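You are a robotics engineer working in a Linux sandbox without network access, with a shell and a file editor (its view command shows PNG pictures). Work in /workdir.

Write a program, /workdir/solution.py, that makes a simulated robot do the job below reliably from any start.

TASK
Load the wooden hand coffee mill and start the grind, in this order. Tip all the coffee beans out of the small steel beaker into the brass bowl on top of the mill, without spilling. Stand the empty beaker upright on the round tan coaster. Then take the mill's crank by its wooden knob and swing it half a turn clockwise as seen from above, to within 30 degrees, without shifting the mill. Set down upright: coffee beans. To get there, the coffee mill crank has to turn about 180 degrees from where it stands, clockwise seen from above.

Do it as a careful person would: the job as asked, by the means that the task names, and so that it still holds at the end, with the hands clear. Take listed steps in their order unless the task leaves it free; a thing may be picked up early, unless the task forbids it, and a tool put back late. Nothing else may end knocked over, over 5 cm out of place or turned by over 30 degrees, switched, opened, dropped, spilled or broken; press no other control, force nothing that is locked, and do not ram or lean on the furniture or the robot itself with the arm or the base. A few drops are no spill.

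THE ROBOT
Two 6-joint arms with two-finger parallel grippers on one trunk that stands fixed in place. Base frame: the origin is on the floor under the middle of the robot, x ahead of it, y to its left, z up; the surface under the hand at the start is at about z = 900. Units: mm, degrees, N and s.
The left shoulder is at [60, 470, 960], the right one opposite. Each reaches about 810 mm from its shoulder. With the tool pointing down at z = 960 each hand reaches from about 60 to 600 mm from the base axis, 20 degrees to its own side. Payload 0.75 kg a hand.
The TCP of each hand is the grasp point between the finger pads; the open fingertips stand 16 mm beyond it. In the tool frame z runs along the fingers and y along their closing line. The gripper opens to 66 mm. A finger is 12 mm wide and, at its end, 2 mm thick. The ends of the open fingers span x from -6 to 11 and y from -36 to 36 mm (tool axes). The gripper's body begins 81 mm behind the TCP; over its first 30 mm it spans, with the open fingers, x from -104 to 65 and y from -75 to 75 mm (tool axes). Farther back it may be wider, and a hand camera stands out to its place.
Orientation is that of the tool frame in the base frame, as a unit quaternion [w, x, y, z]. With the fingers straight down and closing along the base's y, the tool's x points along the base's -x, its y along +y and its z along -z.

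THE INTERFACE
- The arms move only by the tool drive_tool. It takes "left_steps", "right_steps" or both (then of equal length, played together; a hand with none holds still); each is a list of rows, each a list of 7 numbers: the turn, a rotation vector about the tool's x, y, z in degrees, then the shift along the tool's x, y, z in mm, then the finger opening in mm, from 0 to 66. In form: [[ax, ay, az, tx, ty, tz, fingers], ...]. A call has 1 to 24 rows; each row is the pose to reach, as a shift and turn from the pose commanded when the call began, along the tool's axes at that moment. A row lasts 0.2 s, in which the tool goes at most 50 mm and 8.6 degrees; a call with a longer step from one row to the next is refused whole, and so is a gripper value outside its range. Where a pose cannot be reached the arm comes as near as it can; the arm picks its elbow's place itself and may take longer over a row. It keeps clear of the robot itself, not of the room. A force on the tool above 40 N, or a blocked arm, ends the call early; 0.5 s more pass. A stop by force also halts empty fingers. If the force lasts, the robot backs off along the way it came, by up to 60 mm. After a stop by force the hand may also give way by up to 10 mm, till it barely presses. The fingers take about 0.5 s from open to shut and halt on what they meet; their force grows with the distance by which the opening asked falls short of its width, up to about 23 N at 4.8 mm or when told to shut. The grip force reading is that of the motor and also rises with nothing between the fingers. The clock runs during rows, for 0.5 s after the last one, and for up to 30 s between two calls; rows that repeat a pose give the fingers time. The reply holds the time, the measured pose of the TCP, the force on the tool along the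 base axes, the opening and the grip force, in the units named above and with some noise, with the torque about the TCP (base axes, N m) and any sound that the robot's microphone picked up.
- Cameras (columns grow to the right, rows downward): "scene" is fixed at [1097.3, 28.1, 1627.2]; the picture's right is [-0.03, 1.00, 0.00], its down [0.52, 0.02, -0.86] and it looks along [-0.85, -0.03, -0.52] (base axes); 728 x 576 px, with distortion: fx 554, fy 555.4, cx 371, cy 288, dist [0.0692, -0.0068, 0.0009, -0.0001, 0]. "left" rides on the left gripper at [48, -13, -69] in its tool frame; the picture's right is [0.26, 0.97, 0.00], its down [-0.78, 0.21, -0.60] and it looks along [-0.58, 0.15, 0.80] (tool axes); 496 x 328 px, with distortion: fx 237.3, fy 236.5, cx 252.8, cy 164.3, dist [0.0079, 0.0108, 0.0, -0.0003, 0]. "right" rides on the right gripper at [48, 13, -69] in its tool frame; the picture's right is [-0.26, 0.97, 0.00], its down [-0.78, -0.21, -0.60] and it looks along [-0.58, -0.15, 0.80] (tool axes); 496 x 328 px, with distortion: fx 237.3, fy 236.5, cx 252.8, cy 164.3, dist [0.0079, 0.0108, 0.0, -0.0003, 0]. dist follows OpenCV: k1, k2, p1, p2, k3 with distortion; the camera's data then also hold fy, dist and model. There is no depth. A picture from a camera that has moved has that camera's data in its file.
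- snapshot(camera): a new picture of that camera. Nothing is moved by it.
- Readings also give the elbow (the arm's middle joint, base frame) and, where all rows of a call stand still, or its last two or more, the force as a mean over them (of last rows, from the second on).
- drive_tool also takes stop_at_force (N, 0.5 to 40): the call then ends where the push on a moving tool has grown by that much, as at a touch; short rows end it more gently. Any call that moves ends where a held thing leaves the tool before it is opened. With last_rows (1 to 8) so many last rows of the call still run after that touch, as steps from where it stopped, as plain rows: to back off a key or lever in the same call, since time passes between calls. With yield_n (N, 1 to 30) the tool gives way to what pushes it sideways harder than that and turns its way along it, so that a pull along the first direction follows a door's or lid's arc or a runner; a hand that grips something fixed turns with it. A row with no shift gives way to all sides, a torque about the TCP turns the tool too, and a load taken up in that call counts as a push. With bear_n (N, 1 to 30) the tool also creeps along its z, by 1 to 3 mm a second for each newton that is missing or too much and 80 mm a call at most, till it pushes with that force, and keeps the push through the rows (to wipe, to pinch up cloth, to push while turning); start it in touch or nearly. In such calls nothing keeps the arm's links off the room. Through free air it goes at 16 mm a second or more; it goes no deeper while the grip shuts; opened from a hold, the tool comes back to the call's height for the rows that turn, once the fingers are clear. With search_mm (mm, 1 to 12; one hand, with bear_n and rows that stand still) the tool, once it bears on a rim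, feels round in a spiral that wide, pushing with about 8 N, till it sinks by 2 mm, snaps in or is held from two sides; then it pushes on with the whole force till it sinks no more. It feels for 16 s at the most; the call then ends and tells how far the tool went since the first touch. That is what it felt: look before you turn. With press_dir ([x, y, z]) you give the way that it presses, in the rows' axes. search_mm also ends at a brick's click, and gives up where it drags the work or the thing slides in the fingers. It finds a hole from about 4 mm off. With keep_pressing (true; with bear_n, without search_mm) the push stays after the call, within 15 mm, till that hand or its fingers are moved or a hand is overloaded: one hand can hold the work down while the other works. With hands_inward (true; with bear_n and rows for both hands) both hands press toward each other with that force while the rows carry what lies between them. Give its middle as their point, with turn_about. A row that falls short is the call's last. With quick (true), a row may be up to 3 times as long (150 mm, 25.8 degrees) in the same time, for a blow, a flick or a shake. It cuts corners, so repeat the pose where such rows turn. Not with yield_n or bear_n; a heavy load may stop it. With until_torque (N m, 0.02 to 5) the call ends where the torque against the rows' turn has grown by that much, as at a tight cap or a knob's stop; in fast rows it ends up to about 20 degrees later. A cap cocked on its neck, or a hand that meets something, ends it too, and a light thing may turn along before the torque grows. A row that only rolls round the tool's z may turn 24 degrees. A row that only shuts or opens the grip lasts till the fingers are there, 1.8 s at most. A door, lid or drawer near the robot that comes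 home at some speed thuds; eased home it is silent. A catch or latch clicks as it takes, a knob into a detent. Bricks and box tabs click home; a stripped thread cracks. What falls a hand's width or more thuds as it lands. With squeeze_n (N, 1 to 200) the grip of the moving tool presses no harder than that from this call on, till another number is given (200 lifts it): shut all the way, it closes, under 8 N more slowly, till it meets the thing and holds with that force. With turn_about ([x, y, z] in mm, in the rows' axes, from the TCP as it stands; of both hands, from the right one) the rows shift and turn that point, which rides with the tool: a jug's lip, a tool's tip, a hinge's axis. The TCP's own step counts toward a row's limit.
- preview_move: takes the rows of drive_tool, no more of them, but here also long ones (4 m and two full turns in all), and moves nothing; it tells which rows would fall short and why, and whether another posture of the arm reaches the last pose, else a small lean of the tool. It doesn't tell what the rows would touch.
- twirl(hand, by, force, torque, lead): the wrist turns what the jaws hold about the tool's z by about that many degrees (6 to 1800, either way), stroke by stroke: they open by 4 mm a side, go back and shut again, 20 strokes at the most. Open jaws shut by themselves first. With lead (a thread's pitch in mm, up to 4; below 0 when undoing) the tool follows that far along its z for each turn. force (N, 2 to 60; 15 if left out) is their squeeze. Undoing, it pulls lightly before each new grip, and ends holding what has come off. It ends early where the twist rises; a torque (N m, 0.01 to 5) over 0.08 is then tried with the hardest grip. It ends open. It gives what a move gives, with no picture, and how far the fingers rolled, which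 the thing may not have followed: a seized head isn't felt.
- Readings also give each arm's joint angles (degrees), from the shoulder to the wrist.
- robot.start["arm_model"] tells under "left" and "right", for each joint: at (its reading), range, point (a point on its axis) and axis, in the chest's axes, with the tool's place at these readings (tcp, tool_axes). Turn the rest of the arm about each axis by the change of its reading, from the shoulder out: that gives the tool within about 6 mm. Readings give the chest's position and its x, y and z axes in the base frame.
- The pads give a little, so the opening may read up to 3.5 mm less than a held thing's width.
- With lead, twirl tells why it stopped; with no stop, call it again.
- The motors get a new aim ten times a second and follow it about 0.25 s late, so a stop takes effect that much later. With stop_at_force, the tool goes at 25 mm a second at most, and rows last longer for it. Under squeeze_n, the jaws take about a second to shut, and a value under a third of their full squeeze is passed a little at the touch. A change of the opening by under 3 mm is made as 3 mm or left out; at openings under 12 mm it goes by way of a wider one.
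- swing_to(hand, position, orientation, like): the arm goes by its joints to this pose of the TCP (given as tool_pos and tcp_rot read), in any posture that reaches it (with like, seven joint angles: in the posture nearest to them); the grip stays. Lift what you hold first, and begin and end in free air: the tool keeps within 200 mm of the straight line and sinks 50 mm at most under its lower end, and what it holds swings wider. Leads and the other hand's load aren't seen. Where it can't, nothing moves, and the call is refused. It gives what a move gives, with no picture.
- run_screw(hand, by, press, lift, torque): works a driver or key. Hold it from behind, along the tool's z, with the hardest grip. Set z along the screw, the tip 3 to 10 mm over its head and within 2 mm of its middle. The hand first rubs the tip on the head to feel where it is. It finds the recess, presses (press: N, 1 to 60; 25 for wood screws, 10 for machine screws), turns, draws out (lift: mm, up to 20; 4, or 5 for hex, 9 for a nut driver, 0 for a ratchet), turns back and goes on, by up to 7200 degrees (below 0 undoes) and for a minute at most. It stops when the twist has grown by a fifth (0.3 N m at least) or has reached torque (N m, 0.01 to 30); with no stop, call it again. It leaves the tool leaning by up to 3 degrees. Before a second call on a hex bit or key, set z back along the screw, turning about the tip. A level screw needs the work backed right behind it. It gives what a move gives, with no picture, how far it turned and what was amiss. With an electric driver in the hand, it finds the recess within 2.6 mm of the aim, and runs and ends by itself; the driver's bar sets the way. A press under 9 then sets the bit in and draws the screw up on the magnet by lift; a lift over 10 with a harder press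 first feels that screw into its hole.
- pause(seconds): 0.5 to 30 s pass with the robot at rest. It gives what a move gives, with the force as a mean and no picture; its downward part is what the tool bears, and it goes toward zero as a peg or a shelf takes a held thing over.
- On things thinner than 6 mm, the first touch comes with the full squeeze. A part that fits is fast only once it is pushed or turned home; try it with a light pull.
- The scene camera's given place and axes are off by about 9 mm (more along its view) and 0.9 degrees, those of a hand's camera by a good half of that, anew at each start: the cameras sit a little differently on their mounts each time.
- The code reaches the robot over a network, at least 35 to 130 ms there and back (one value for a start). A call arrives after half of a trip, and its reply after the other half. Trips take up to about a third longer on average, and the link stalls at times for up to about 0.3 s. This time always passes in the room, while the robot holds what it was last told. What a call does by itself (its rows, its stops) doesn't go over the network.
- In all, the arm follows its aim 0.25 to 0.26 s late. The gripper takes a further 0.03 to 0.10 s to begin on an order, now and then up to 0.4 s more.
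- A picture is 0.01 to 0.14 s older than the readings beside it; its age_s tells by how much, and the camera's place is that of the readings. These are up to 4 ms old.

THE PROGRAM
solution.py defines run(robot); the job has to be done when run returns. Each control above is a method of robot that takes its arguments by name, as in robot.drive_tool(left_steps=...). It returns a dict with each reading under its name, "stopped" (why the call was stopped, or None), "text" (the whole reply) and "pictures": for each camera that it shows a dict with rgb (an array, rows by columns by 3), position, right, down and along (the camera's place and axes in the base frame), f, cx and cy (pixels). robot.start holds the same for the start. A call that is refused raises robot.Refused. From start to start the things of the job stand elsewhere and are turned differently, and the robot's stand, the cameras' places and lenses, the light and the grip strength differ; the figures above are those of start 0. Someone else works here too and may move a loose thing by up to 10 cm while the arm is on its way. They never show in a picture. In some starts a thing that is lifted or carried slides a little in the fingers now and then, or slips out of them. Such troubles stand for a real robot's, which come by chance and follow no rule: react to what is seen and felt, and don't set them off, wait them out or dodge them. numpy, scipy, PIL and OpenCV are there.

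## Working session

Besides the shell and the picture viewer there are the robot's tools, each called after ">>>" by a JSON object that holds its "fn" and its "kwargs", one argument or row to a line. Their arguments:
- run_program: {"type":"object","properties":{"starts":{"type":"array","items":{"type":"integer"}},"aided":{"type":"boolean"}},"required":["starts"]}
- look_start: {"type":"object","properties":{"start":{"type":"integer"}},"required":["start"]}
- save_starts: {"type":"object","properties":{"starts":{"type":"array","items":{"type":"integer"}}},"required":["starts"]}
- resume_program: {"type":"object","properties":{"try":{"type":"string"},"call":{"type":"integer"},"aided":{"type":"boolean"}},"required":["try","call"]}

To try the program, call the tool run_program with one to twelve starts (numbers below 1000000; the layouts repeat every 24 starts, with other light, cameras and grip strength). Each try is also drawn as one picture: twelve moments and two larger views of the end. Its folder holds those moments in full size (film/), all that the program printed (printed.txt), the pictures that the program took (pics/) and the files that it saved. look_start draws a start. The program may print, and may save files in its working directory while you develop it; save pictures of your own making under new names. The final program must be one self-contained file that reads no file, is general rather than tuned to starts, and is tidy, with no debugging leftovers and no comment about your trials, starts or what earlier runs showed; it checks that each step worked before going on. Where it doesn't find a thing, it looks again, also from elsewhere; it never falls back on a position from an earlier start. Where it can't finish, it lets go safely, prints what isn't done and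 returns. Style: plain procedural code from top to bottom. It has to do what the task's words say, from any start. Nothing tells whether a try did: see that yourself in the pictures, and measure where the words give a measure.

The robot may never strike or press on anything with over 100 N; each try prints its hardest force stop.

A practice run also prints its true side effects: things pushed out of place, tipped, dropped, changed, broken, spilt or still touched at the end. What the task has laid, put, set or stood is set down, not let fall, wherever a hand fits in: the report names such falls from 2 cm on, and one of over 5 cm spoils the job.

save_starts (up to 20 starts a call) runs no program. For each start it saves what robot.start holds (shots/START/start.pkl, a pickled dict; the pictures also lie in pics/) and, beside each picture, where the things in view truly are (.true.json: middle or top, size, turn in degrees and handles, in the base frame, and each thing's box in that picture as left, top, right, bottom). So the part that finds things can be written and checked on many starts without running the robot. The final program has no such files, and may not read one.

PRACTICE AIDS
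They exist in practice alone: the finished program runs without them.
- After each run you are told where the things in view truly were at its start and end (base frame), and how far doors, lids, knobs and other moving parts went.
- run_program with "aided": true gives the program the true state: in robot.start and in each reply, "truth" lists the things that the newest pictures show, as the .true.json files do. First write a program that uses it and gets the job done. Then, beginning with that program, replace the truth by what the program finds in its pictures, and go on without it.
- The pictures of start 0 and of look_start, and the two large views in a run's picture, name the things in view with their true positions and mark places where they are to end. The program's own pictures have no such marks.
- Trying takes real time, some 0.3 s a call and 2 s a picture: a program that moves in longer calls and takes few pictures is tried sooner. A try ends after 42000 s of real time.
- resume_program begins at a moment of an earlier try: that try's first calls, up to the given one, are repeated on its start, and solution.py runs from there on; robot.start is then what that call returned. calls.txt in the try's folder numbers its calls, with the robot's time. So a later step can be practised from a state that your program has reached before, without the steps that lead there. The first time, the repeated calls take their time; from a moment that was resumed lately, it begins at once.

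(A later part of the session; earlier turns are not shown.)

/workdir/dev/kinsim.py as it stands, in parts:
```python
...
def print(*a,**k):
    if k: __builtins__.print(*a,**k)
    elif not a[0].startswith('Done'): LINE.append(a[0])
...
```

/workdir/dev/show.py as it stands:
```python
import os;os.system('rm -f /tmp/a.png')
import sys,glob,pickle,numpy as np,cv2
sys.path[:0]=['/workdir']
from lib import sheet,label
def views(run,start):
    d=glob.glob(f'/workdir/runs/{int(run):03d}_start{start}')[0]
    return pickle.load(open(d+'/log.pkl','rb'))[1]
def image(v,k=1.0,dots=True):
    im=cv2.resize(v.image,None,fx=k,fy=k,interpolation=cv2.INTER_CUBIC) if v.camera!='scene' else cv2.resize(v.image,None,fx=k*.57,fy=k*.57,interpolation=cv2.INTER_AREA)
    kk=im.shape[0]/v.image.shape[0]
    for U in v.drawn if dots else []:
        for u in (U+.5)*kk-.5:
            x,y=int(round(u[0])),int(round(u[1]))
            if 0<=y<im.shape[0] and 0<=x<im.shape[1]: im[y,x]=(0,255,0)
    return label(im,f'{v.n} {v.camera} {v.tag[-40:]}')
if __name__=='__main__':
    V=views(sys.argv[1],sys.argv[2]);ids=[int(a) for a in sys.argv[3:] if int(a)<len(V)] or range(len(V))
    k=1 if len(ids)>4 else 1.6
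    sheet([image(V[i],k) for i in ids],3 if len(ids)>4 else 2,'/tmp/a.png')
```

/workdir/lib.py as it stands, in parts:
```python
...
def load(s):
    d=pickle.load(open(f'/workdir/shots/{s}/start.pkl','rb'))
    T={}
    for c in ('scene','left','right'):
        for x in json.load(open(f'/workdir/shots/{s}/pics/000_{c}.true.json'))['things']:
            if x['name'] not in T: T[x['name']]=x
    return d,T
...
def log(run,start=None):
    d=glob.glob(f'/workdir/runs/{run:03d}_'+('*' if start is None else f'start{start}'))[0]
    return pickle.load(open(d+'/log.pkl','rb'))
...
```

```bash
cd /workdir && head -90 runs/017_start0/log.txt | cut -c1-240
```

```text
mounts {'left': np.float64(1.0), 'right': np.float64(1.0)}
   picture 0 scene load_mill/survey/find
      adopt mill q0.68 share1.00 surprise1 at [472.2 -62.  900. ] moved [472.2 -62.    0. ] err [2.2 1.  0. ] -0.0
   picture 1 scene load_mill/survey/find
      adopt cup q0.93 share0.89 surprise0 at [ 336.4 -163.9  900. ] moved [ 336.4 -163.9   -0. ] err [ 3.4  0.1 -0.5] tilt 0/0 
   picture 2 scene load_mill/survey/find
      adopt coaster q0.85 share1.00 surprise0 at [401.8 160.  900. ] moved [401.8 160.    0. ] err [3.8 2.  0.5] 
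7 t9.7 look/travel/swing l n0 pos[ 409.8   28.7 1229.7] miss[ 0.5 -0.5  1. ] rot[-0.3 -0.1 -0. ] q[ -48   16   49  -10   66 -145] F[-14.5  16.8 -16.1] w65.9 g0.0
   picture 3 left inspect_mill/inspect/look
      adopt mill q0.64 share1.00 surprise1 at [469.8 -66.2 900. ] moved [-3.5 -3.4  0. ] err [-0.2 -3.2  0. ] 0.3
      adopt crank q1.43 share0.79 surprise1 at [ 513.4  -11.5 1124. ] moved [-26.4  54.7   0. ] err 0.2 [-1.6 -2.5  0. ] true mill [470.0, -63.0] 90.0 now 40.0 50.4
      adopt coaster q0.61 share1.00 surprise1 at [397. 158. 900.] moved [0.6 0.9 0. ] err [-1.   0.   0.5] 
10 t14.9 rest/travel/swing l n0 pos[ 301.   473.3 1160.1] miss[-0.   0.5  1.3] rot[ 0.  -0.3 -0.2] q[  0 -19  91   1 109   2] F[11.8 -1.3  9.2] w65.9 g0.1
11 t16.8 look/travel/swing r n0 pos[ 284.7 -230.9 1096.6] miss[0.6 0.3 0.8] rot[ 0.2 -0.2 -0. ] q[ 42 -13  98   8  84  -8] F[2.  1.6 7.9] w65.9 g0.0
   picture 4 right pick_cup/inspect/look
      adopt cup q0.89 share1.00 surprise3 at [ 334.7 -165.   900.2] moved [2.7 1.3 0.2] err [ 1.7 -1.  -0.3] tilt 0/0 
      adopt mill q0.60 share0.96 surprise3 at [471.7 -65.  900. ] moved [ 0.2 -1.4  0. ] err [ 1.7 -2.   0. ] 0.7
14 t22.4 pick_cup/travel/swing r n0 pos[ 244.6 -267.8 1020.6] miss[-0.5  1.5  1.4] rot[ 0.2 -0.1  0.4] q[ 47 -50 159   5   6  -2] F[7.1 7.4 5.9] w65.9 g0.1
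15 t23.8 pick_cup/travel/swing r n0 pos[ 294.3 -219.8  970.3] miss[-0.8  0.7  1.2] rot[ 0.1 -0.   0.4] q[ 47 -22 156   1 -20   2] F[-6.6 -9.3  1.2] w65.9 g0.1
   picture 5 right load_mill/take_cup/pick_cup
      poor cup q0.41 share0.74 surprise1
      adopt cup q0.80 share0.75 surprise5 at [ 335.3 -166.5  900.1] moved [-0.2  0.7 -0.1] err [ 2.3 -2.5 -0.4] tilt 0/0 
18 t26.9 take_cup/pick_cup/glide r n5 pos[ 318.8 -206.   958.5] miss[0.2 0.7 0.4] rot[ 0.2 -0.1  0.3] q[ 46 -13 152   3 -24   0] F[-8.8 -7.   3.4] w65.9 g0.1
   picture 6 right load_mill/take_cup/pick_cup
      poor cup q0.37 share0.74 surprise1
      poor cup q0.65 share0.73 surprise33
      adopt cup q0.85 share0.72 surprise0 at [ 332.8 -162.9  900.2] moved [-2.5  3.5  0.1] err [-0.2  1.1 -0.3] tilt 0/0 
21 t30.2 take_cup/pick_cup/glide r n6 pos[ 342.9 -175.3  942.5] miss[-0.3  0.4  0.8] rot[ 0.3 -0.1  0.2] q[ 47  -3 146   5 -28  -1] F[-7.7 -8.5  4.5] w65.9 g0.0
22 t31.7 take_cup/pick_cup/set_fingers r n4 pos[ 343.7 -174.3  942.8] miss[0.5 1.4 1.1] rot[ 0.3 -0.2  0.3] q[ 47  -3 145   5 -28  -1] F[-6.4 -6.6 -0.6] w54.7 g23.1
23 t33.1 pick_cup/shift/glide r n4 pos[ 342.8 -175.1  958.7] miss[ 0.3 -0.2 -3. ] rot[-0.5  0.3 -0. ] q[ 47  -7 144   6 -22  -2] F[ -1.7  -1.8 -13.8] w54.4 g22.9
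24 t35.4 pick_cup/shift/glide r n6 pos[ 341.3 -172.3  997.8] miss[0.1 1.3 1.1] rot[-0.   0.1  0.1] q[ 47 -13 141   7 -13  -3] F[ 1.   3.6 -7. ] w50.2 g23.3
25 t37.8 pour/travel/swing r n0 pos[ 395.6 -281.5 1066.4] miss[-0.8  0.9 -2.3] rot[0.  0.6 0.1] q[ 29 -26 136   7   4  -3] F[  0.2   1.6 -11.4] w50.2 g22.5
26 swing_to REFUSED it found no way there; nothing moved
27 t39.6 travel/swing/swing r n0 pos[ 465.5 -246.9 1041.5] miss[-0.9  0.5 -0.8] rot[ 0.2  0.  -0. ] q[ 21  -4 113  40  31 -47] F[-13.   -3.7  -6.3] w50.2 g22.5
28 t41.2 travel/swing/swing r n0 pos[ 534.9 -199.9 1080.7] miss[-0.7 -0.2 -2. ] rot[-0.6  0.1  0. ] q[ 12  17  88  75  59 -94] F[-17.1  -1.9  -4.4] w50.2 g22.8
29 t43.1 look/travel/swing l n0 pos[ 422.8   70.1 1228.8] miss[1.8 1.5 0.2] rot[ 0.1 -0.1  0.3] q[-33  11  64 -51  64 -71] F[-15.1  10.2 -13. ] w65.9 g0.1
   picture 7 left load_mill/pour/look
      adopt mill q0.59 share0.76 surprise2 at [471.5 -64.1 900. ] moved [-0.7  0.6  0. ] err [ 1.5 -1.1  0. ] 0.6
      poor cup q0.36 share0.94 surprise5
      FAIL cup q0.38 share0.94 surprise1 at [ 531.1 -192.4 1025. ] moved [0. 0. 0.] err [-0.   5.7 48.5] tilt 0/21 [0. 0. 0. 0. 0. 0.]
32 t50.4 pour/tip/glide r n18 pos[ 518.2 -171.5 1087.8] miss[-0.  -1.4 -2.6] rot[-0.3  0.3 -0.1] q[ 29  14  75  15  55 -65] F[-17.  -10.2 -10.7] w50.2 g22.7
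   picture 8 left load_mill/pour
      adopt mill q0.57 share0.79 surprise3 at [470.9 -63.8 900. ] moved [-0.5  0.3  0. ] err [ 0.9 -0.8  0. ] 0.7
      poor cup q0.28 share1.00 surprise3
      FAIL cup q0.48 share0.78 surprise1 at [ 530.9 -196.3 1056.7] moved [0. 0. 0.] err [-13.5  36.2  33.5] tilt 45/33 [0. 0. 0. 0. 0. 0.]
35 t56.1 pour/tip/glide r n10 pos[ 505.4 -147.1 1090.2] miss[-0.7 -1.  -1.2] rot[ 0.3  0.2 -0.4] q[ 41  18  67 -16  65 -52] F[-15.6 -14.8 -11.7] w50.2 g22.7
   picture 9 left load_mill/pour
      adopt mill q0.59 share0.79 surprise3 at [470.5 -63.6 900. ] moved [-0.4  0.2  0. ] err [ 0.5 -0.6  0. ] 0.8
      poor cup q0.30 share0.89 surprise6
      FAIL cup q0.43 share0.50 surprise4 at [ 522.5 -179.7 1081.4] moved [0. 0. 0.] err [-17.8  45.7  16.1] tilt 70/55 [0. 0. 0. 0. 0. 0.]
38 t64.1 pour/tip/glide r n24 pos[ 500.  -135.3 1093.7] miss[  5.  -17.  -10.7] rot[33.2 13.7 -1. ] q[ 50  25  59 -40  77 -52] F[2.7 2.8 2.3] w0.0 g16.4 stopped=stopped in row 22 (right hand): the held thing left the tool; the commanded pos
39 t69.5 pour/tip/glide r n24 pos[ 525.2 -183.  1086.3] miss[-10.   17.2   3.6] rot[-33.4 -12.8   0.1] q[ 24  13  79  29  53 -72] F[19.3  8.8  6.5] w0.0 g16.8
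40 t72.6 pour/tip/glide r n12 pos[ 535.9 -200.9 1079.7] miss[ 0.7 -0.7 -3. ] rot[-0.9 -0.3 -0.2] q[ 12  17  89  75  59 -94] F[2.2 1.6 5. ] w0.0 g16.6
41 t74.4 rest/travel/swing l n0 pos[ 300.   472.2 1159.8] miss[ 0.4 -0.8  1.2] rot[ 0.3 -0.4 -0.1] q[ -1 -20  91   2 108   1] F[11.5 -3.   8.2] w65.9 g0.1
42 t76.2 recover/set_fingers r n4 pos[ 536.1 -201.3 1077.2] miss[ 0.9 -1.1 -5.5] rot[-0.6  0.2 -0.1] q[ 12  17  89  76  59 -95] F[-5.4  0.1  1.6] w65.9 g0.1
43 t78.3 rest/travel/swing r n0 pos[ 295.5 -466.2 1158.9] miss[-0.6 -0.4  0.9] rot[ 0.  -0.1 -0.1] q[ -2 -19  91   4 110   0] F[10.5  1.5  8.3] w65.9 g0.1
   picture 10 scene load_mill/survey/find
      FAIL cup q0.27 share0.79 surprise0 at [ 331.6 -162.1  900.2] moved [0. 0. 0.] err [-150.4    7.9   13.7] tilt 0/87 
46 t81.4 look/travel/swing r n0 pos[ 316.6 -344.4 1188. ] miss[ 1.1 -0.6  0.2] rot[-0.2 -0.2 -0.3] q[  6 -15  86  31 105  42] F[-10.7  -2.8 -11.4] w65.9 g0.1
   picture 11 right survey/find/look
      FAIL cup q0.37 share0.60 surprise0 at [ 331.6 -162.1  900.2] moved [0. 0. 0.] err [-150.4    7.9   13.7] tilt 0/87 
49 t84.1 rest/travel/swing r n0 pos[ 295.6 -465.7 1159.4] miss[-0.5  0.1  1.4] rot[-0.1 -0.2 -0. ] q[ -2 -19  91   3 110   0] F[10.8  0.5  9.6] w65.9 g0.1
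50 t86.0 look/travel/swing r n0 pos[ 368.7 -147.1 1184.7] miss[ 1.1 -0.3  0.7] rot[ 0.1 -0.4 -0.2] q[32  7 65 32 89 76] F[-10.8  -8.   -9.8] w65.9 g0.0
   picture 12 right survey/find/look
      FAIL cup q0.29 share0.74 surprise0 at [ 331.6 -162.1  900.2] moved [0. 0. 0.] err [-150.4    7.9   13.7] tilt 0/87 
53 t89.1 rest/travel/swing r n0 pos[ 296.2 -465.9 1159.7] miss[ 0.1 -0.1  1.7] rot[-0.1 -0.6  0.2] q[ -2 -19  91   3 110   0] F[11.4  0.8 10. ] w65.9 g0.1
54 t90.6 look/travel/swing l n0 pos[ 391.9  375.6 1186.2] miss[1.5 0.9 1.2] rot[ 0.2 -0.5  0.4] q[ -2  -5  75 -25 102 -46] F[-13.6   1.7 -12.7] w65.9 g0.0
   picture 13 left survey/find/look
      FAIL cup q0.23 share0.57 surprise0 at [ 331.6 -162.1  900.2] moved [0. 0. 0.] err [-150.4    7.9   13.7] tilt 0/87 
57 t93.3 rest/travel/swing l n0 pos[ 300.3  473.3 1159.6] miss[0.7 0.3 1. ] rot[-0.2 -0.3  0. ] q[  0 -20  91   1 108   2] F[11.5 -1.   9.7] w65.9 g0.1
58 t94.8 look/travel/swing l n0 pos[ 335.4  255.8 1186.2] miss[1.7 0.8 1.1] rot[-0.1 -0.6  0.3] q[-24  -5  75 -25 102 -46] F[-11.5   5.9 -12.1] w65.9 g0.0
   picture 14 left survey/find/look
      FAIL cup q0.34 share0.49 surprise1 at [ 331.6 -162.1  900.2] moved [0. 0. 0.] err [-150.4    7.9   13.7] tilt 0/87 
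61 t97.6 rest/travel/swing l n0 pos[ 299.8  472.3 1159.6] miss[ 0.2 -0.7  1. ] rot[ 0.1  0.  -0.1] q[ -1 -20  91   2 109   1] F[12.4 -2.1  9.5] w65.9 g0.0
62 t99.9 look/travel/swing l n0 pos[ 369.5   95.3 1182.1] miss[ 0.6 -0.   0.9] rot[-0.2 -0.3  0.2] q[ -42    5   70  -22   72 -105] F[-11.1  11.7 -10.8] w65.9 g0.0
   picture 15 left survey/find/look
      FAIL cup q0.20 share0.68 surprise0 at [ 331.6 -162.1  900.2] moved [0. 0. 0.] err [-150.4    7.9   13.7] tilt 0/87 
65 t103.3 rest/travel/swing l n0 pos[ 299.8  473.1 1159.4] miss[0.2 0.1 0.8] rot[-0.1 -0.1 -0.2] q[  0 -20  91   2 109   2] F[12.5 -1.   9.9] w65.9 g0.1
66 t104.8 look/travel/swing r n0 pos[ 242.  -380.1 1142.1] miss[ 1.2 -1.5  1.4] rot[-0.4 -0.6 -0.1] q[ -2 -38 112  29  95  -1] F[ 7.4 -2.3  9.3] w65.9 g0.0
   picture 16 right survey/find/look
      FAIL cup q0.26 share0.87 surprise0 at [ 331.6 -162.1  900.2] moved [0. 0. 0.] err [-150.4    7.9   13.7] tilt 0/87 
69 t107.5 rest/travel/swing r n0 pos[ 295.8 -465.8 1158.4] miss[-0.3  0.   0.4] rot[ 0.4 -0.2 -0.4] q[ -2 -19  91   4 110   0] F[ -9.2   2.3 -13.1] w65.9 g0.0
70 t109.2 look/travel/swing r n0 pos[ 313.  -194.2 1141.3] miss[ 0.8 -0.   0.9] rot[ 0.4 -0.3 -0. ] q[42 -6 83 11 88 -7] F[-10.1  -9.4  -9.6] w65.9 g0.1
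   picture 17 right survey/find/look
      FAIL cup q0.27 share0.82 surprise0 at [ 331.6 -162.1  900.2] moved [0. 0. 0.] err [-150.4    7.9   13.7] tilt 0/87 
73 t112.3 rest/travel/swing r n0 pos[ 295.9 -466.1 1159.6] miss[-0.2 -0.3  1.6] rot[-0.1 -0.5 -0. ] q[ -2 -19  91   3 110   0] F[10.8  0.   9.6] w65.9 g0.0
74 t113.6 look/travel/swing l n0 pos[ 307.7  392.1 1142. ] miss[ 1.2 -0.2  1. ] rot[-0.  -0.4 -0. ] q[-13 -28 102  -6  89   9] F[ 9.5 -1.8 11.5] w65.9 g0.2
   picture 18 left survey/find/look
      FAIL cup q0.32 share0.40 surprise0 at [ 331.6 -162.1  900.2] moved [0. 0. 0.] err [-150.4    7.9   13.7] tilt 0/87 
77 t116.1 rest/travel/swing l n0 pos[ 299.7  473.  1159.3] miss[0.1 0.  0.7] rot[ 0.2 -0.3 -0.1] q[ -1 -20  91   2 108   1] F[ -9.1  -1.3 -12.7] w65.9 g0.0
```

View /workdir/runs/017_start0/film.png

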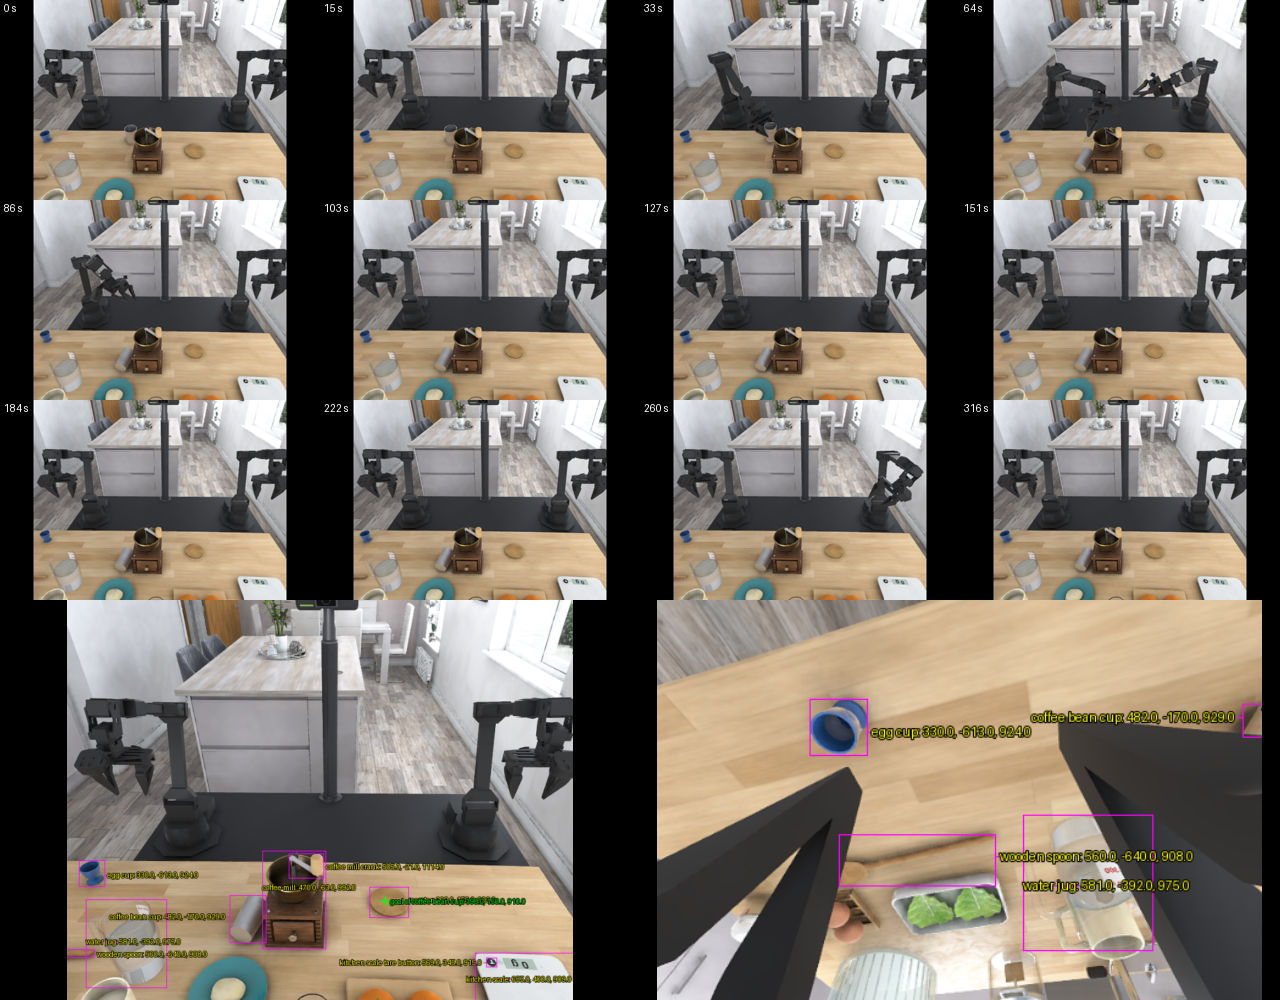

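```bash
cd /workdir && python dev/show.py 17 0 6 7 8 9; ls runs/017_start0/; sed -n 20,42p runs/017_start0/calls.txt | cut -c1-200; python - <<'E'
import pickle,numpy as np
L,V=pickle.load(open('/workdir/runs/017_start0/log.pkl','rb'))
for i in range(20,39):
    n,kw,r=L[i]
    t=[t for t in (r.get('truth') or []) if 'bean' in t['name']]
    print(i+1,n,r.get('right_tool_pos'),r.get('right_width'),[(x['centre'],x.get('tilt')) for x in t], r.get('sound'))
print(L[23][2]['text'][:1500])
E
```

```text
calls.txt
film
film.png
log.pkl
log.txt
pics
printed.txt
solution.py
20 28.1 s snapshot
21 30.2 s drive_tool
22 31.7 s drive_tool
23 33.1 s drive_tool
24 35.4 s drive_tool
25 37.8 s swing_to
26 39.6 s swing_to
27 41.2 s swing_to
28 43.1 s swing_to
29 44.4 s pause
30 44.4 s snapshot
31 50.4 s drive_tool
32 51.5 s pause
33 51.6 s snapshot
34 56.1 s drive_tool
35 57.3 s pause
36 57.3 s snapshot
37 64.1 s drive_tool
38 69.5 s drive_tool
39 72.6 s drive_tool
40 74.4 s swing_to
41 76.2 s drive_tool
42 78.3 s swing_to
21 drive_tool [342.9, -175.3, 942.5] 65.9 [([333.0, -164.0, 943.0], 0)] None
22 drive_tool [343.7, -174.3, 942.8] 54.7 [([333.0, -163.0, 943.0], 0)] None
23 drive_tool [342.8, -175.1, 958.7] 54.4 [([333.0, -165.0, 959.0], 1)] None
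24 drive_tool [341.3, -172.3, 997.8] 50.2 [([330.0, -166.0, 949.0], 21)] None
25 swing_to [395.6, -281.5, 1066.4] 50.2 [([387.0, -275.0, 1017.0], 21)] None
26 swing_to [465.5, -246.9, 1041.5] 50.2 [([448.0, -258.0, 990.0], 4)] None
27 swing_to [534.9, -199.9, 1080.7] 50.2 [([529.0, -199.0, 1018.0], 21)] None
28 swing_to [536.2, -199.8, 1081.7] 50.2 [([531.0, -198.0, 1019.0], 21)] None
29 pause [536.4, -199.8, 1081.9] 50.2 [([531.0, -198.0, 1019.0], 21)] None
30 snapshot None None [([531.0, -198.0, 1019.0], 21)] None
31 drive_tool [518.2, -171.5, 1087.8] 50.2 [([532.0, -205.0, 1053.0], 33)] None
32 pause [518.1, -171.0, 1088.1] 50.2 [([532.0, -205.0, 1053.0], 33)] None
33 snapshot None None [([532.0, -205.0, 1053.0], 33)] None
34 drive_tool [505.4, -147.1, 1090.2] 50.2 [([524.0, -189.0, 1079.0], 55)] None
35 pause [505.6, -146.9, 1090.4] 50.2 [([524.0, -189.0, 1080.0], 55)] None
36 snapshot None None [([524.0, -189.0, 1080.0], 55)] None
37 drive_tool [500.0, -135.3, 1093.7] 0.0 [([482.0, -171.0, 929.0], 87)] None
38 drive_tool [525.2, -183.0, 1086.3] 0.0 [([482.0, -170.0, 929.0], 87)] None
39 drive_tool [535.9, -200.9, 1079.7] 0.0 [([482.0, -170.0, 929.0], 87)] None
time_s: 35.4
left_tool_pos: [298.7, 474.2, 1159.4]
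left_tcp_rot: [0.0, 0.016, 1.0, 0.012]
left_ft_force: [4.4, 0.2, 0.6]
left_ft_torque: [-0.04, -0.09, 0.0]
left_width: 65.9
left_finger_force: 0.0
left_joint angles: [0.1, -19.8, 0.0, 91.0, -1.3, 108.8, -2.3]
left_elbow: [15.0, 469.9, 1262.0]
right_tool_pos: [341.3, -172.3, 997.8]
right_tcp_rot: [0.492, -0.305, 0.785, 0.222]
right_ft_force: [1.0, 3.6, -7.0]
right_ft_torque: [0.09, -0.06, -0.06]
right_width: 50.2
right_finger_force: 23.3
right_joint angles: [47.4, -12.8, 0.0, 140.8, 6.7, -13.3, -2.7]
right_elbow: [53.9, -475.9, 1266.2]
right joints allow a turn about the tool's z of: [180.0, -170.0]
chest position: [-0.1, 0.0, 959.8]
chest axes: [[1.0, 0.0, 0.0], [0.0, 1.0, 0.0], [0.0, 0.0, 1.0]]
```

View /tmp/a.png

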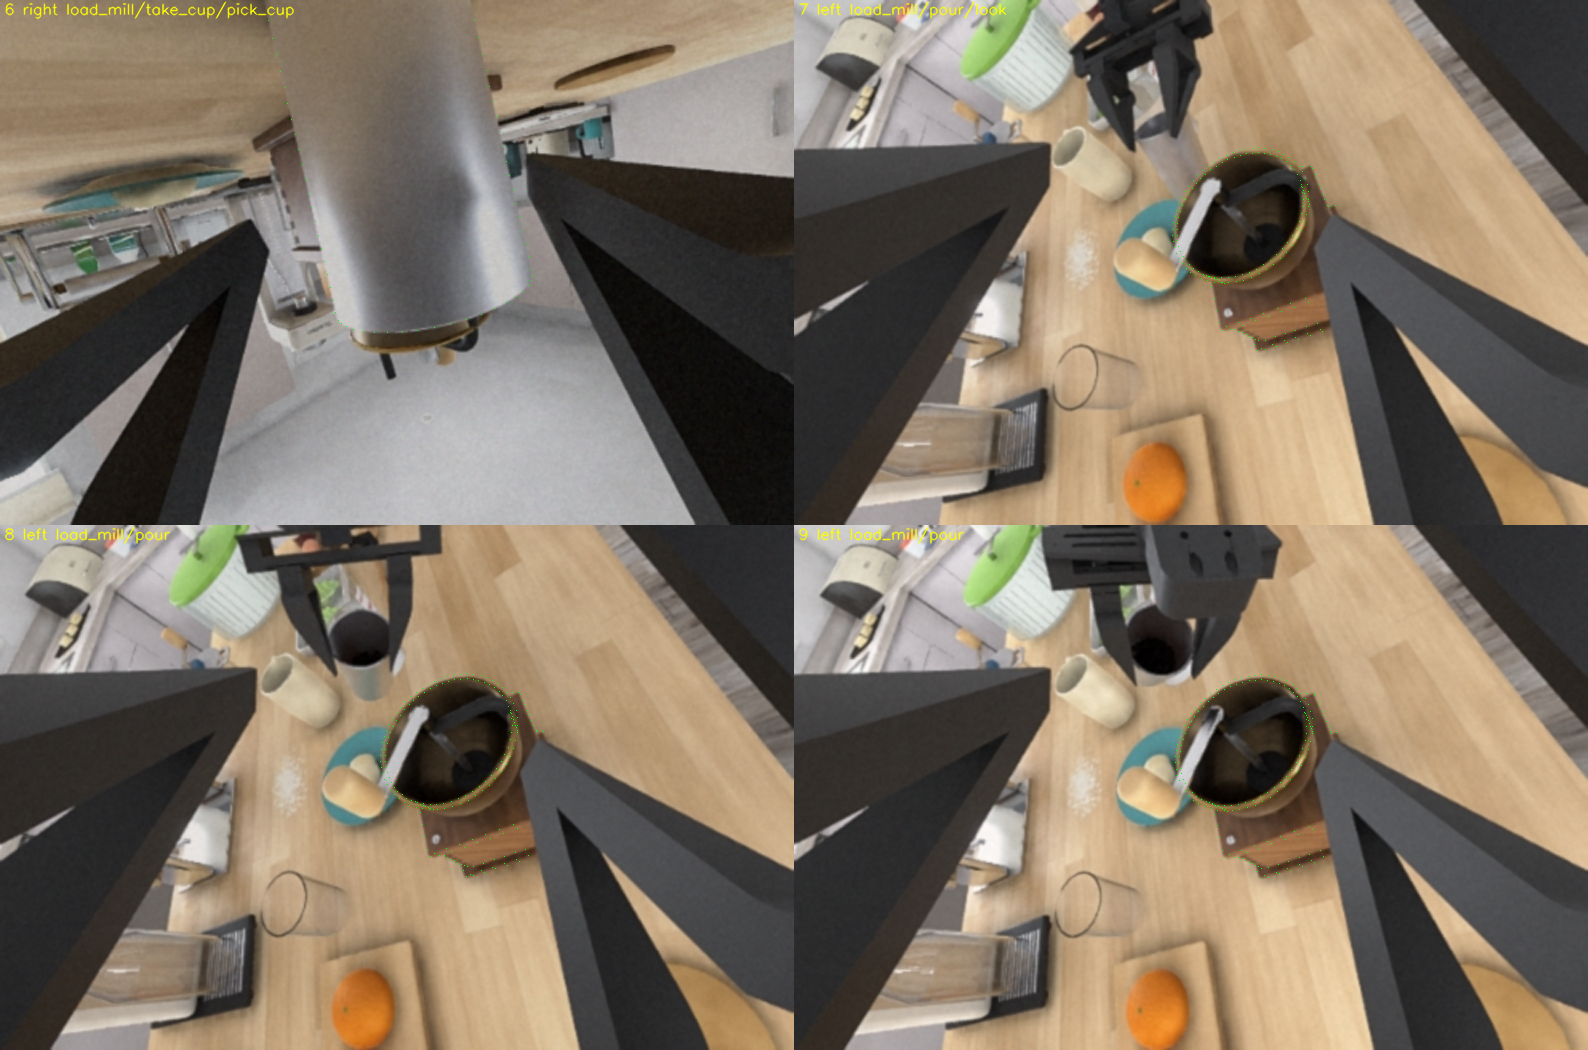

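```bash
cd /workdir && grep -v "poor\|rest/travel" runs/017_start2/log.txt | sed -n '12,200p' | sed 's/ miss\[[^]]*\] rot\[[^]]*\]//; s/ F\[[^]]*\]//' | cut -c1-170
```

```text
10 t13.5 look/travel/swing l n0 pos[ 406.8  -13.5 1226.5] q[ -51   25   37  -12   68 -144] w66.0 g0.0
   picture 4 left inspect_mill/inspect/look
      adopt mill q0.63 share0.99 surprise1 at [ 466.9 -105.5  900. ] moved [ 1.3 -1.1  0. ] err [0.9 4.5 0. ] -27.8
      adopt crank q0.98 share0.97 surprise1 at [ 530.3  -77.  1124. ] moved [-6.6 28.5  0. ] err 1.4 [-0.7  6.   0. ] true mill [466.0, -110.0] 63.0 now 40.0 23.9
      adopt coaster q0.67 share1.00 surprise0 at [419.6 130.3 900. ] moved [-1.5  7.3  0. ] err [1.6 7.3 0.5] 
14 t20.3 look/travel/swing r n0 pos[ 330.3 -322.5 1091.3] q[ 24 -17 103   7  83  -7] w66.0 g0.1
   picture 5 right pick_cup/inspect/look
      adopt cup q0.83 share1.00 surprise3 at [ 394.4 -286.7  899.8] moved [-4.2 -2.7 -0.2] err [-5.6  4.3 -0.7] tilt 0/0 
      adopt mill q0.57 share0.56 surprise3 at [ 460.9 -109.7  900. ] moved [-1.3 -1.2  0. ] err [-5.1  0.3  0. ] -28.2
17 t24.5 pick_cup/travel/swing r n0 pos[ 330.7 -321.8 1091.6] q[ 30 -19 104  -1  80  38] w66.0 g0.0
18 t26.5 pick_cup/travel/swing r n0 pos[ 291.6 -291.4 1094.9] q[ 74 -10 118 -62  98 112] w66.0 g0.0
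19 t27.6 pick_cup/travel/swing r n0 pos[ 346.8 -245.2  974.1] q[ 68  11 118 -65  83 128] w66.0 g0.1
   picture 6 right load_mill/take_cup/pick_cup
      adopt cup q0.91 share0.71 surprise8 at [ 391.1 -291.9  899.6] moved [-2.3 -3.5 -0.1] err [-8.9 -0.9 -0.9] tilt 0/0 
22 t31.0 take_cup/pick_cup/glide r n6 pos[ 362.3 -252.3  962.6] q[ 65  12 120 -69  78 132] w66.0 g0.1
   picture 7 right load_mill/take_cup/pick_cup
      adopt cup q0.93 share0.76 surprise1 at [ 390.9 -292.1  899.6] moved [-0.2 -0.1  0. ] err [-9.1 -1.1 -0.9] tilt 0/0 
25 t34.4 take_cup/pick_cup/glide r n6 pos[ 393.8 -273.6  946.1] q[ 59  13 122 -74  73 134] w66.0 g0.1
26 t35.9 take_cup/pick_cup/set_fingers r n4 pos[ 394.2 -274.   945.6] q[ 59  13 122 -74  73 133] w54.5 g32.8
27 t38.3 pick_cup/shift/glide r n4 pos[ 393.9 -275.4  967.3] q[ 58  10 121 -72  74 129] w55.4 g33.6
28 t40.0 pick_cup/shift/glide r n6 pos[ 394.5 -275.4 1001.7] q[ 58   6 118 -71  76 122] w55.4 g33.1
30 t42.9 pour/travel/swing r n0 pos[ 394.9 -276.3 1052.8] q[ 58   2 114 -69  80 114] w55.4 g32.9
31 swing_to REFUSED it found no way there; nothing moved
32 t44.6 travel/swing/swing r n0 pos[ 405.  -268.6 1058.7] q[ 44 -12 113 -36  52  57] w55.4 g32.3
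33 t46.3 travel/swing/swing r n0 pos[ 427.2 -276.7 1199.2] q[ 28 -25 112  -2  24   0] w55.4 g32.9
34 t48.9 pour/travel/swing r n0 pos[ 489.2 -248.9 1067.5] q[ 11   1 110  75  46 -99] w54.7 g30.3
35 t51.2 look/travel/swing l n0 pos[ 447.8   51.8 1209.7] q[-29  21  61 -70  68 -52] w66.0 g0.1
   picture 8 left load_mill/pour/look
      adopt mill q0.52 share0.79 surprise0 at [ 457.8 -112.2  900. ] moved [-0.1  0.   0. ] err [-8.2 -2.2  0. ] -28.1
      adopt cup q0.80 share0.84 surprise2 at [ 495.2 -242.4 1019.5] moved [ 6.9  7.9 -7.4] err [-8.2 -4.6 -1.2] tilt 18/22 [  0.5 -18.2  -1.   11.2  -0.5   0.7]
38 t60.0 pour/tip/glide r n24 pos[ 488.6 -203.2 1100.9] q[ 38  10  75 -18  68 -33] w54.7 g30.3
   picture 9 left load_mill/pour
      adopt mill q0.52 share0.79 surprise6 at [ 457.5 -111.5  900. ] moved [-0.6  0.6  0. ] err [-8.5 -1.5  0. ] -27.9
      adopt cup q0.81 share0.78 surprise4 at [ 488.9 -249.9 1054.9] moved [ 0.6  5.  -3.4] err [-8.  -0.5 -1.1] tilt 41/41 [ -1.1 -21.1   0.7  10.    1.2   2.5]
41 t65.5 pour/tip/glide r n12 pos[ 479.9 -172.8 1106. ] q[ 50  24  59 -43  89 -35] w54.7 g30.7
   picture 10 left load_mill/pour
      adopt mill q0.52 share0.73 surprise1 at [ 457.8 -111.3  900. ] moved [-0.2  0.2  0. ] err [-8.2 -1.3  0. ] -27.7
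44 t73.9 pour/tip/glide r n24 pos[ 475.2 -155.8 1111.1] q[ 57  35  50 -66 101 -44] w54.7 g30.3
45 t79.3 pour/tip/glide r n24 pos[ 470.5 -139.3 1114.6] q[ 60  44  49 -88 107 -57] w54.7 g30.5
46 t80.8 pour/tip/glide r n4 pos[ 469.4 -136.  1117. ] q[ 60  45  50 -92 108 -58] w54.7 g30.5
48 t88.2 pour/tip/glide r n24 pos[ 480.  -170.2 1103.7] q[ 51  24  58 -43  89 -35] w54.7 g30.2
49 t90.8 pour/tip/glide r n10 pos[ 487.9 -200.7 1099.7] q[ 40  12  72 -21  72 -35] w54.7 g30.4
   picture 11 left load_mill/pour
      adopt mill q0.52 share0.79 surprise3 at [ 457.6 -110.9  900. ] moved [-0.2  0.3  0. ] err [-8.4 -0.9  0. ] -27.6
      adopt cup q0.74 share0.79 surprise1 at [ 488.8 -249.7 1055.2] moved [ 0.4  0.1 -0.4] err [-7.6 -0.4 -1.6] tilt 45/45 [ -1.  -21.3   0.8  10.2   1.6   3.2]
52 t95.8 pour/tip/glide r n10 pos[ 496.  -242.7 1080.9] q[ 16   4  92  36  53 -63] w54.7 g30.1
54 t99.8 stand_on_coaster/travel/swing r n0 pos[ 493.1 -241.3 1208. ] q[29 -1 76 -2 58 -2] w54.7 g30.1
55 t101.2 stand_on_coaster/travel/swing r n0 pos[ 333.    -4.1 1224.6] q[60 11 56 -2 65 -2] w54.7 g30.4
56 t102.6 stand_on_coaster/travel/swing r n0 pos[ 410.7  136.7 1024.2] q[60 45 39 -2 48 -2] w54.7 g30.7
57 t104.5 look/travel/swing l n0 pos[ 319.4  207.9 1068.6] q[-48 -15 108   6  60  22] w66.0 g0.0
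   picture 12 left stand_on_coaster/inspect/look
      adopt coaster q0.76 share0.87 surprise1 at [416.9 117.9 900. ] moved [ 5.4 -7.3  0. ] err [-1.1 -5.1  0.5] 
      adopt cup q0.73 share0.79 surprise5 at [412.8 126.1 965.6] moved [0.4 0.5 3.6] err [-4.4  1.1  2.1] tilt 0/1 [ -0.9 -21.1   0.7   9.3   2.1   3.3]
61 t110.1 stand_on_coaster/set_down/glide r n9 pos[412.3 133.9 973.7] q[60 44 50 -1 38 -2] w54.7 g30.0
62 t111.1 set_down/shift/glide r n2 pos[412.  133.5 968.9] q[60 44 51 -1 37 -2] w54.7 g30.1
63 t112.2 set_down/shift/glide r n2 pos[412.8 134.4 968.4] q[60 45 51 -1 37 -2] w54.7 g30.4
64 t113.1 set_down/shift/glide r n2 pos[413.3 135.4 968.1] q[60 45 51 -1 36 -2] w54.7 g30.6
65 t114.1 set_down/shift/glide r n2 pos[413.6 135.9 968.1] q[60 45 51 -1 35 -2] w54.7 g30.4
66 t115.1 set_down/shift/glide r n2 pos[412.3 134.5 968.2] q[60 44 51 -2 36 -2] w54.7 g29.9
67 t116.6 stand_on_coaster/set_down/set_fingers r n4 pos[412.4 134.3 968.3] q[60 44 51 -1 36 -2] w65.8 g0.0
68 t119.6 set_down/shift/glide r n12 pos[ 386.9   90.8 1012.9] q[60 31 67 -1 35 -2] w65.8 g0.1
69 t120.8 look/travel/swing r n0 pos[ 388.1   89.5 1064.6] q[60 30 58 -1 44 -2] w65.8 g0.1
70 t123.1 look/travel/swing r n0 pos[ 349.    82.7 1101.9] q[ 62  26  56   2  53 114] w65.8 g0.1
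   picture 13 right stand_on_coaster/inspect/look
      adopt cup q0.77 share1.00 surprise1 at [415.2 121.1 907.1] moved [ 0.2 -1.5  0.1] err [-3.8 -0.9 -0.4] tilt 0/0 
      adopt coaster q0.77 share0.73 surprise0 at [414.7 121.6 900. ] moved [0.4 0.2 0. ] err [-3.3 -1.4 -0.5] 
75 t130.9 look/travel/swing r n0 pos[ 425.2 -154.7 1199. ] q[ 32   5  66  22  74 107] w65.8 g0.1
   picture 14 right inspect_mill/inspect/look
      adopt mill q0.61 share0.94 surprise2 at [ 457.8 -111.   900. ] moved [0.3 0.  0. ] err [-8.2 -1.   0. ] -27.6
      adopt crank q1.06 share1.00 surprise1 at [ 522.6  -84.7 1124. ] moved [ 0.7 -2.   0. ] err -0.4 [-8.4 -1.7  0. ] true mill [466.0, -110.0] 63.0 now 40.0 22.2
78 t136.1 stroke/travel/swing r n0 pos[ 501.6 -109.1 1180.9] q[ 36  15  60  10  58 -18] w65.8 g0.2
   picture 15 right turn_crank/stroke
      adopt crank q0.63 share1.00 surprise1 at [ 522.8  -84.4 1124. ] moved [0.2 0.3 0. ] err -0.3 [-8.2 -1.4  0. ] true mill [466.0, -110.0] 63.0 now 40.0 22.2
81 t139.0 turn_crank/stroke/glide r n5 pos[ 515.8  -93.9 1161.6] q[ 37  18  58  10  56 -17] w65.8 g0.1
   picture 16 right turn_crank/stroke
      adopt crank q0.66 share1.00 surprise0 at [ 522.7  -84.5 1124. ] moved [-0.  -0.1  0. ] err -0.3 [-8.3 -1.5  0. ] true mill [466.0, -110.0] 63.0 now 40.0 22.2
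84 t141.9 turn_crank/stroke/glide r n5 pos[ 527.1  -78.8 1143.5] q[ 37  22  56  10  54 -17] w65.8 g0.0
85 t146.1 turn_crank/stroke/set_fingers r n4 pos[ 527.3  -77.6 1143.6] q[ 38  22  56  10  54 -17] w23.4 g2.1
86 t151.4 turn_crank/stroke/glide r n24 pos[ 517.4 -140.9 1140.7] q[ 48  21  59 -40  71  58] w23.6 g2.4
87 t153.0 turn_crank/stroke/set_fingers r n4 pos[ 517.4 -141.1 1139.5] q[ 48  21  59 -40  71  58] w66.0 g0.0
88 t155.6 stroke/shift/glide r n10 pos[ 479.4 -137.9 1172.3] q[ 52  18  57 -41  78  58] w66.0 g0.1
89 t157.6 look/travel/swing r n0 pos[ 420.9 -138.3 1203. ] q[ 43   6  62  -2  75 132] w66.0 g0.1
90 t158.8 look/travel/swing r n0 pos[ 421.8 -140.9 1200.7] q[35 11 55 19 84 96] w66.0 g0.0
   picture 17 right inspect_mill/inspect/look
      adopt mill q0.61 share0.94 surprise1 at [ 458.  -110.9  900. ] moved [0.  0.1 0. ] err [-8.  -0.9  0. ] -27.6
      adopt crank q1.27 share1.00 surprise2 at [ 514.2 -152.6 1124. ] moved [-0.1 -0.   0. ] err -0.8 [-8.8 -1.6  0. ] true mill [466.0, -110.0] 63.0 now 98.4 323.4
93 t163.4 stroke/travel/swing r n0 pos[ 488.7 -162.9 1182.8] q[38  8 67 -8 62  7] w66.0 g0.1
   picture 18 right turn_crank/stroke
      adopt crank q0.78 share1.00 surprise0 at [ 514.2 -152.5 1124. ] moved [0.1 0.1 0. ] err -0.8 [-8.8 -1.5  0. ] true mill [466.0, -110.0] 63.0 now 98.4 323.5
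96 t166.3 turn_crank/stroke/glide r n5 pos[ 504.  -154.2 1163.2] q[38 11 67 -7 59  7] w66.0 g0.1
   picture 19 right turn_crank/stroke
      adopt crank q0.73 share1.00 surprise1 at [ 514.3 -152.5 1124. ] moved [ 0.1 -0.   0. ] err -0.8 [-8.7 -1.5  0. ] true mill [466.0, -110.0] 63.0 now 98.4 323.5
99 t169.2 turn_crank/stroke/glide r n5 pos[ 518.1 -143.4 1142.5] q[38 14 66 -7 56  7] w66.0 g0.1
100 t173.5 turn_crank/stroke/set_fingers r n4 pos[ 520.8 -143.  1143.4] q[37 14 66 -7 56  7] w23.3 g3.8
101 t178.9 turn_crank/stroke/glide r n24 pos[ 455.2 -170.9 1137. ] q[ 53  19  60 -43  90  77] w23.8 g4.1
102 t180.5 turn_crank/stroke/set_fingers r n4 pos[ 454.6 -170.8 1134.6] q[ 53  19  60 -43  90  77] w66.0 g0.0
103 t183.1 stroke/shift/glide r n10 pos[ 424.  -155.9 1173.9] q[ 57  21  50 -44 100  74] w66.0 g0.1
104 t184.3 look/travel/swing r n0 pos[ 370.9 -201.5 1224.2] q[ 60   9  57 -46 105  73] w66.0 g0.0
105 t186.3 look/travel/swing r n0 pos[ 422.1 -140.3 1200. ] q[35 11 55 18 84 96] w66.0 g0.2
   picture 20 right inspect_mill/inspect/look
      adopt mill q0.61 share0.93 surprise2 at [ 458.  -110.8  900. ] moved [0. 0. 0.] err [-8.  -0.8  0. ] -27.7
      adopt crank q2.23 share1.00 surprise0 at [ 448.6 -180.2 1124. ] moved [-1.9  0.2  0. ] err -0.3 [-8.4 -1.2  0. ] true mill [466.0, -110.0] 63.0 now 159.7 262.3
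108 t191.5 stroke/travel/swing r n0 pos[ 396.6 -246.2 1229.1] q[ 19   2  62  31  97 -58] w66.0 g0.0
109 t192.5 stroke/travel/swing r n0 pos[ 454.4 -208.6 1180.7] q[ 21  12  58  30  89 -59] w66.0 g0.1
   picture 21 right turn_crank/stroke
      adopt crank q0.95 share1.00 surprise0 at [ 448.6 -180.3 1124. ] moved [-0.1 -0.1  0. ] err -0.3 [-8.4 -1.3  0. ] true mill [466.0, -110.0] 63.0 now 159.7 262.3
112 t195.4 turn_crank/stroke/glide r n5 pos[ 457.8 -191.6 1154.2] q[ 24  12  63  29  84 -60] w66.0 g0.1
   picture 22 right turn_crank/stroke
      adopt crank q0.89 share1.00 surprise1 at [ 448.5 -180.3 1124. ] moved [-0.1 -0.   0. ] err -0.3 [-8.5 -1.3  0. ] true mill [466.0, -110.0] 63.0 now 159.7 262.3
115 t198.2 turn_crank/stroke/glide r n5 pos[ 457.9 -176.8 1134.1] q[ 26  13  66  28  80 -60] w66.0 g0.0
116 t202.4 turn_crank/stroke/set_fingers r n4 pos[ 458.3 -175.9 1130.3] q[ 26  13  67  28  80 -61] w23.8 g4.5
117 t207.8 turn_crank/stroke/glide r n24 pos[ 399.4 -134.8 1136.6] q[ 51   0  84 -18  60  26] w23.8 g3.8
118 t209.3 turn_crank/stroke/set_fingers r n4 pos[ 397.6 -131.6 1133.9] q[ 52   1  84 -18  61  26] w66.0 g0.1
119 t211.9 stroke/shift/glide r n10 pos[ 369.3 -146.  1176.8] q[ 54  -4  80 -18  69  26] w66.0 g0.2
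120 t214.8 look/travel/swing r n0 pos[ 369.3 -194.1 1202. ] q[  53   -5   76  -24   81 -125] w66.0 g0.0
121 t215.9 look/travel/swing r n0 pos[ 419.8 -147.5 1201.6] q[  51   10   58  -23   84 -128] w66.0 g0.1
   picture 23 right inspect_mill/inspect/look
      adopt mill q0.60 share0.95 surprise3 at [ 457.7 -111.1  900. ] moved [-0.2 -0.2  0. ] err [-8.3 -1.1  0. ] -27.6
      adopt crank q1.99 share1.00 surprise1 at [ 396.  -144.3 1124. ] moved [ 0.3 -0.8  0. ] err 0.3 [-8.  -1.3  0. ] true mill [466.0, -110.0] 63.0 now 214.4 208.3
joints [-1.6  0.1  0.2  3.4  0.1 -2.8] [-1.  -0.4  0.4  2.3  2.6  0.3] cpu 26
```

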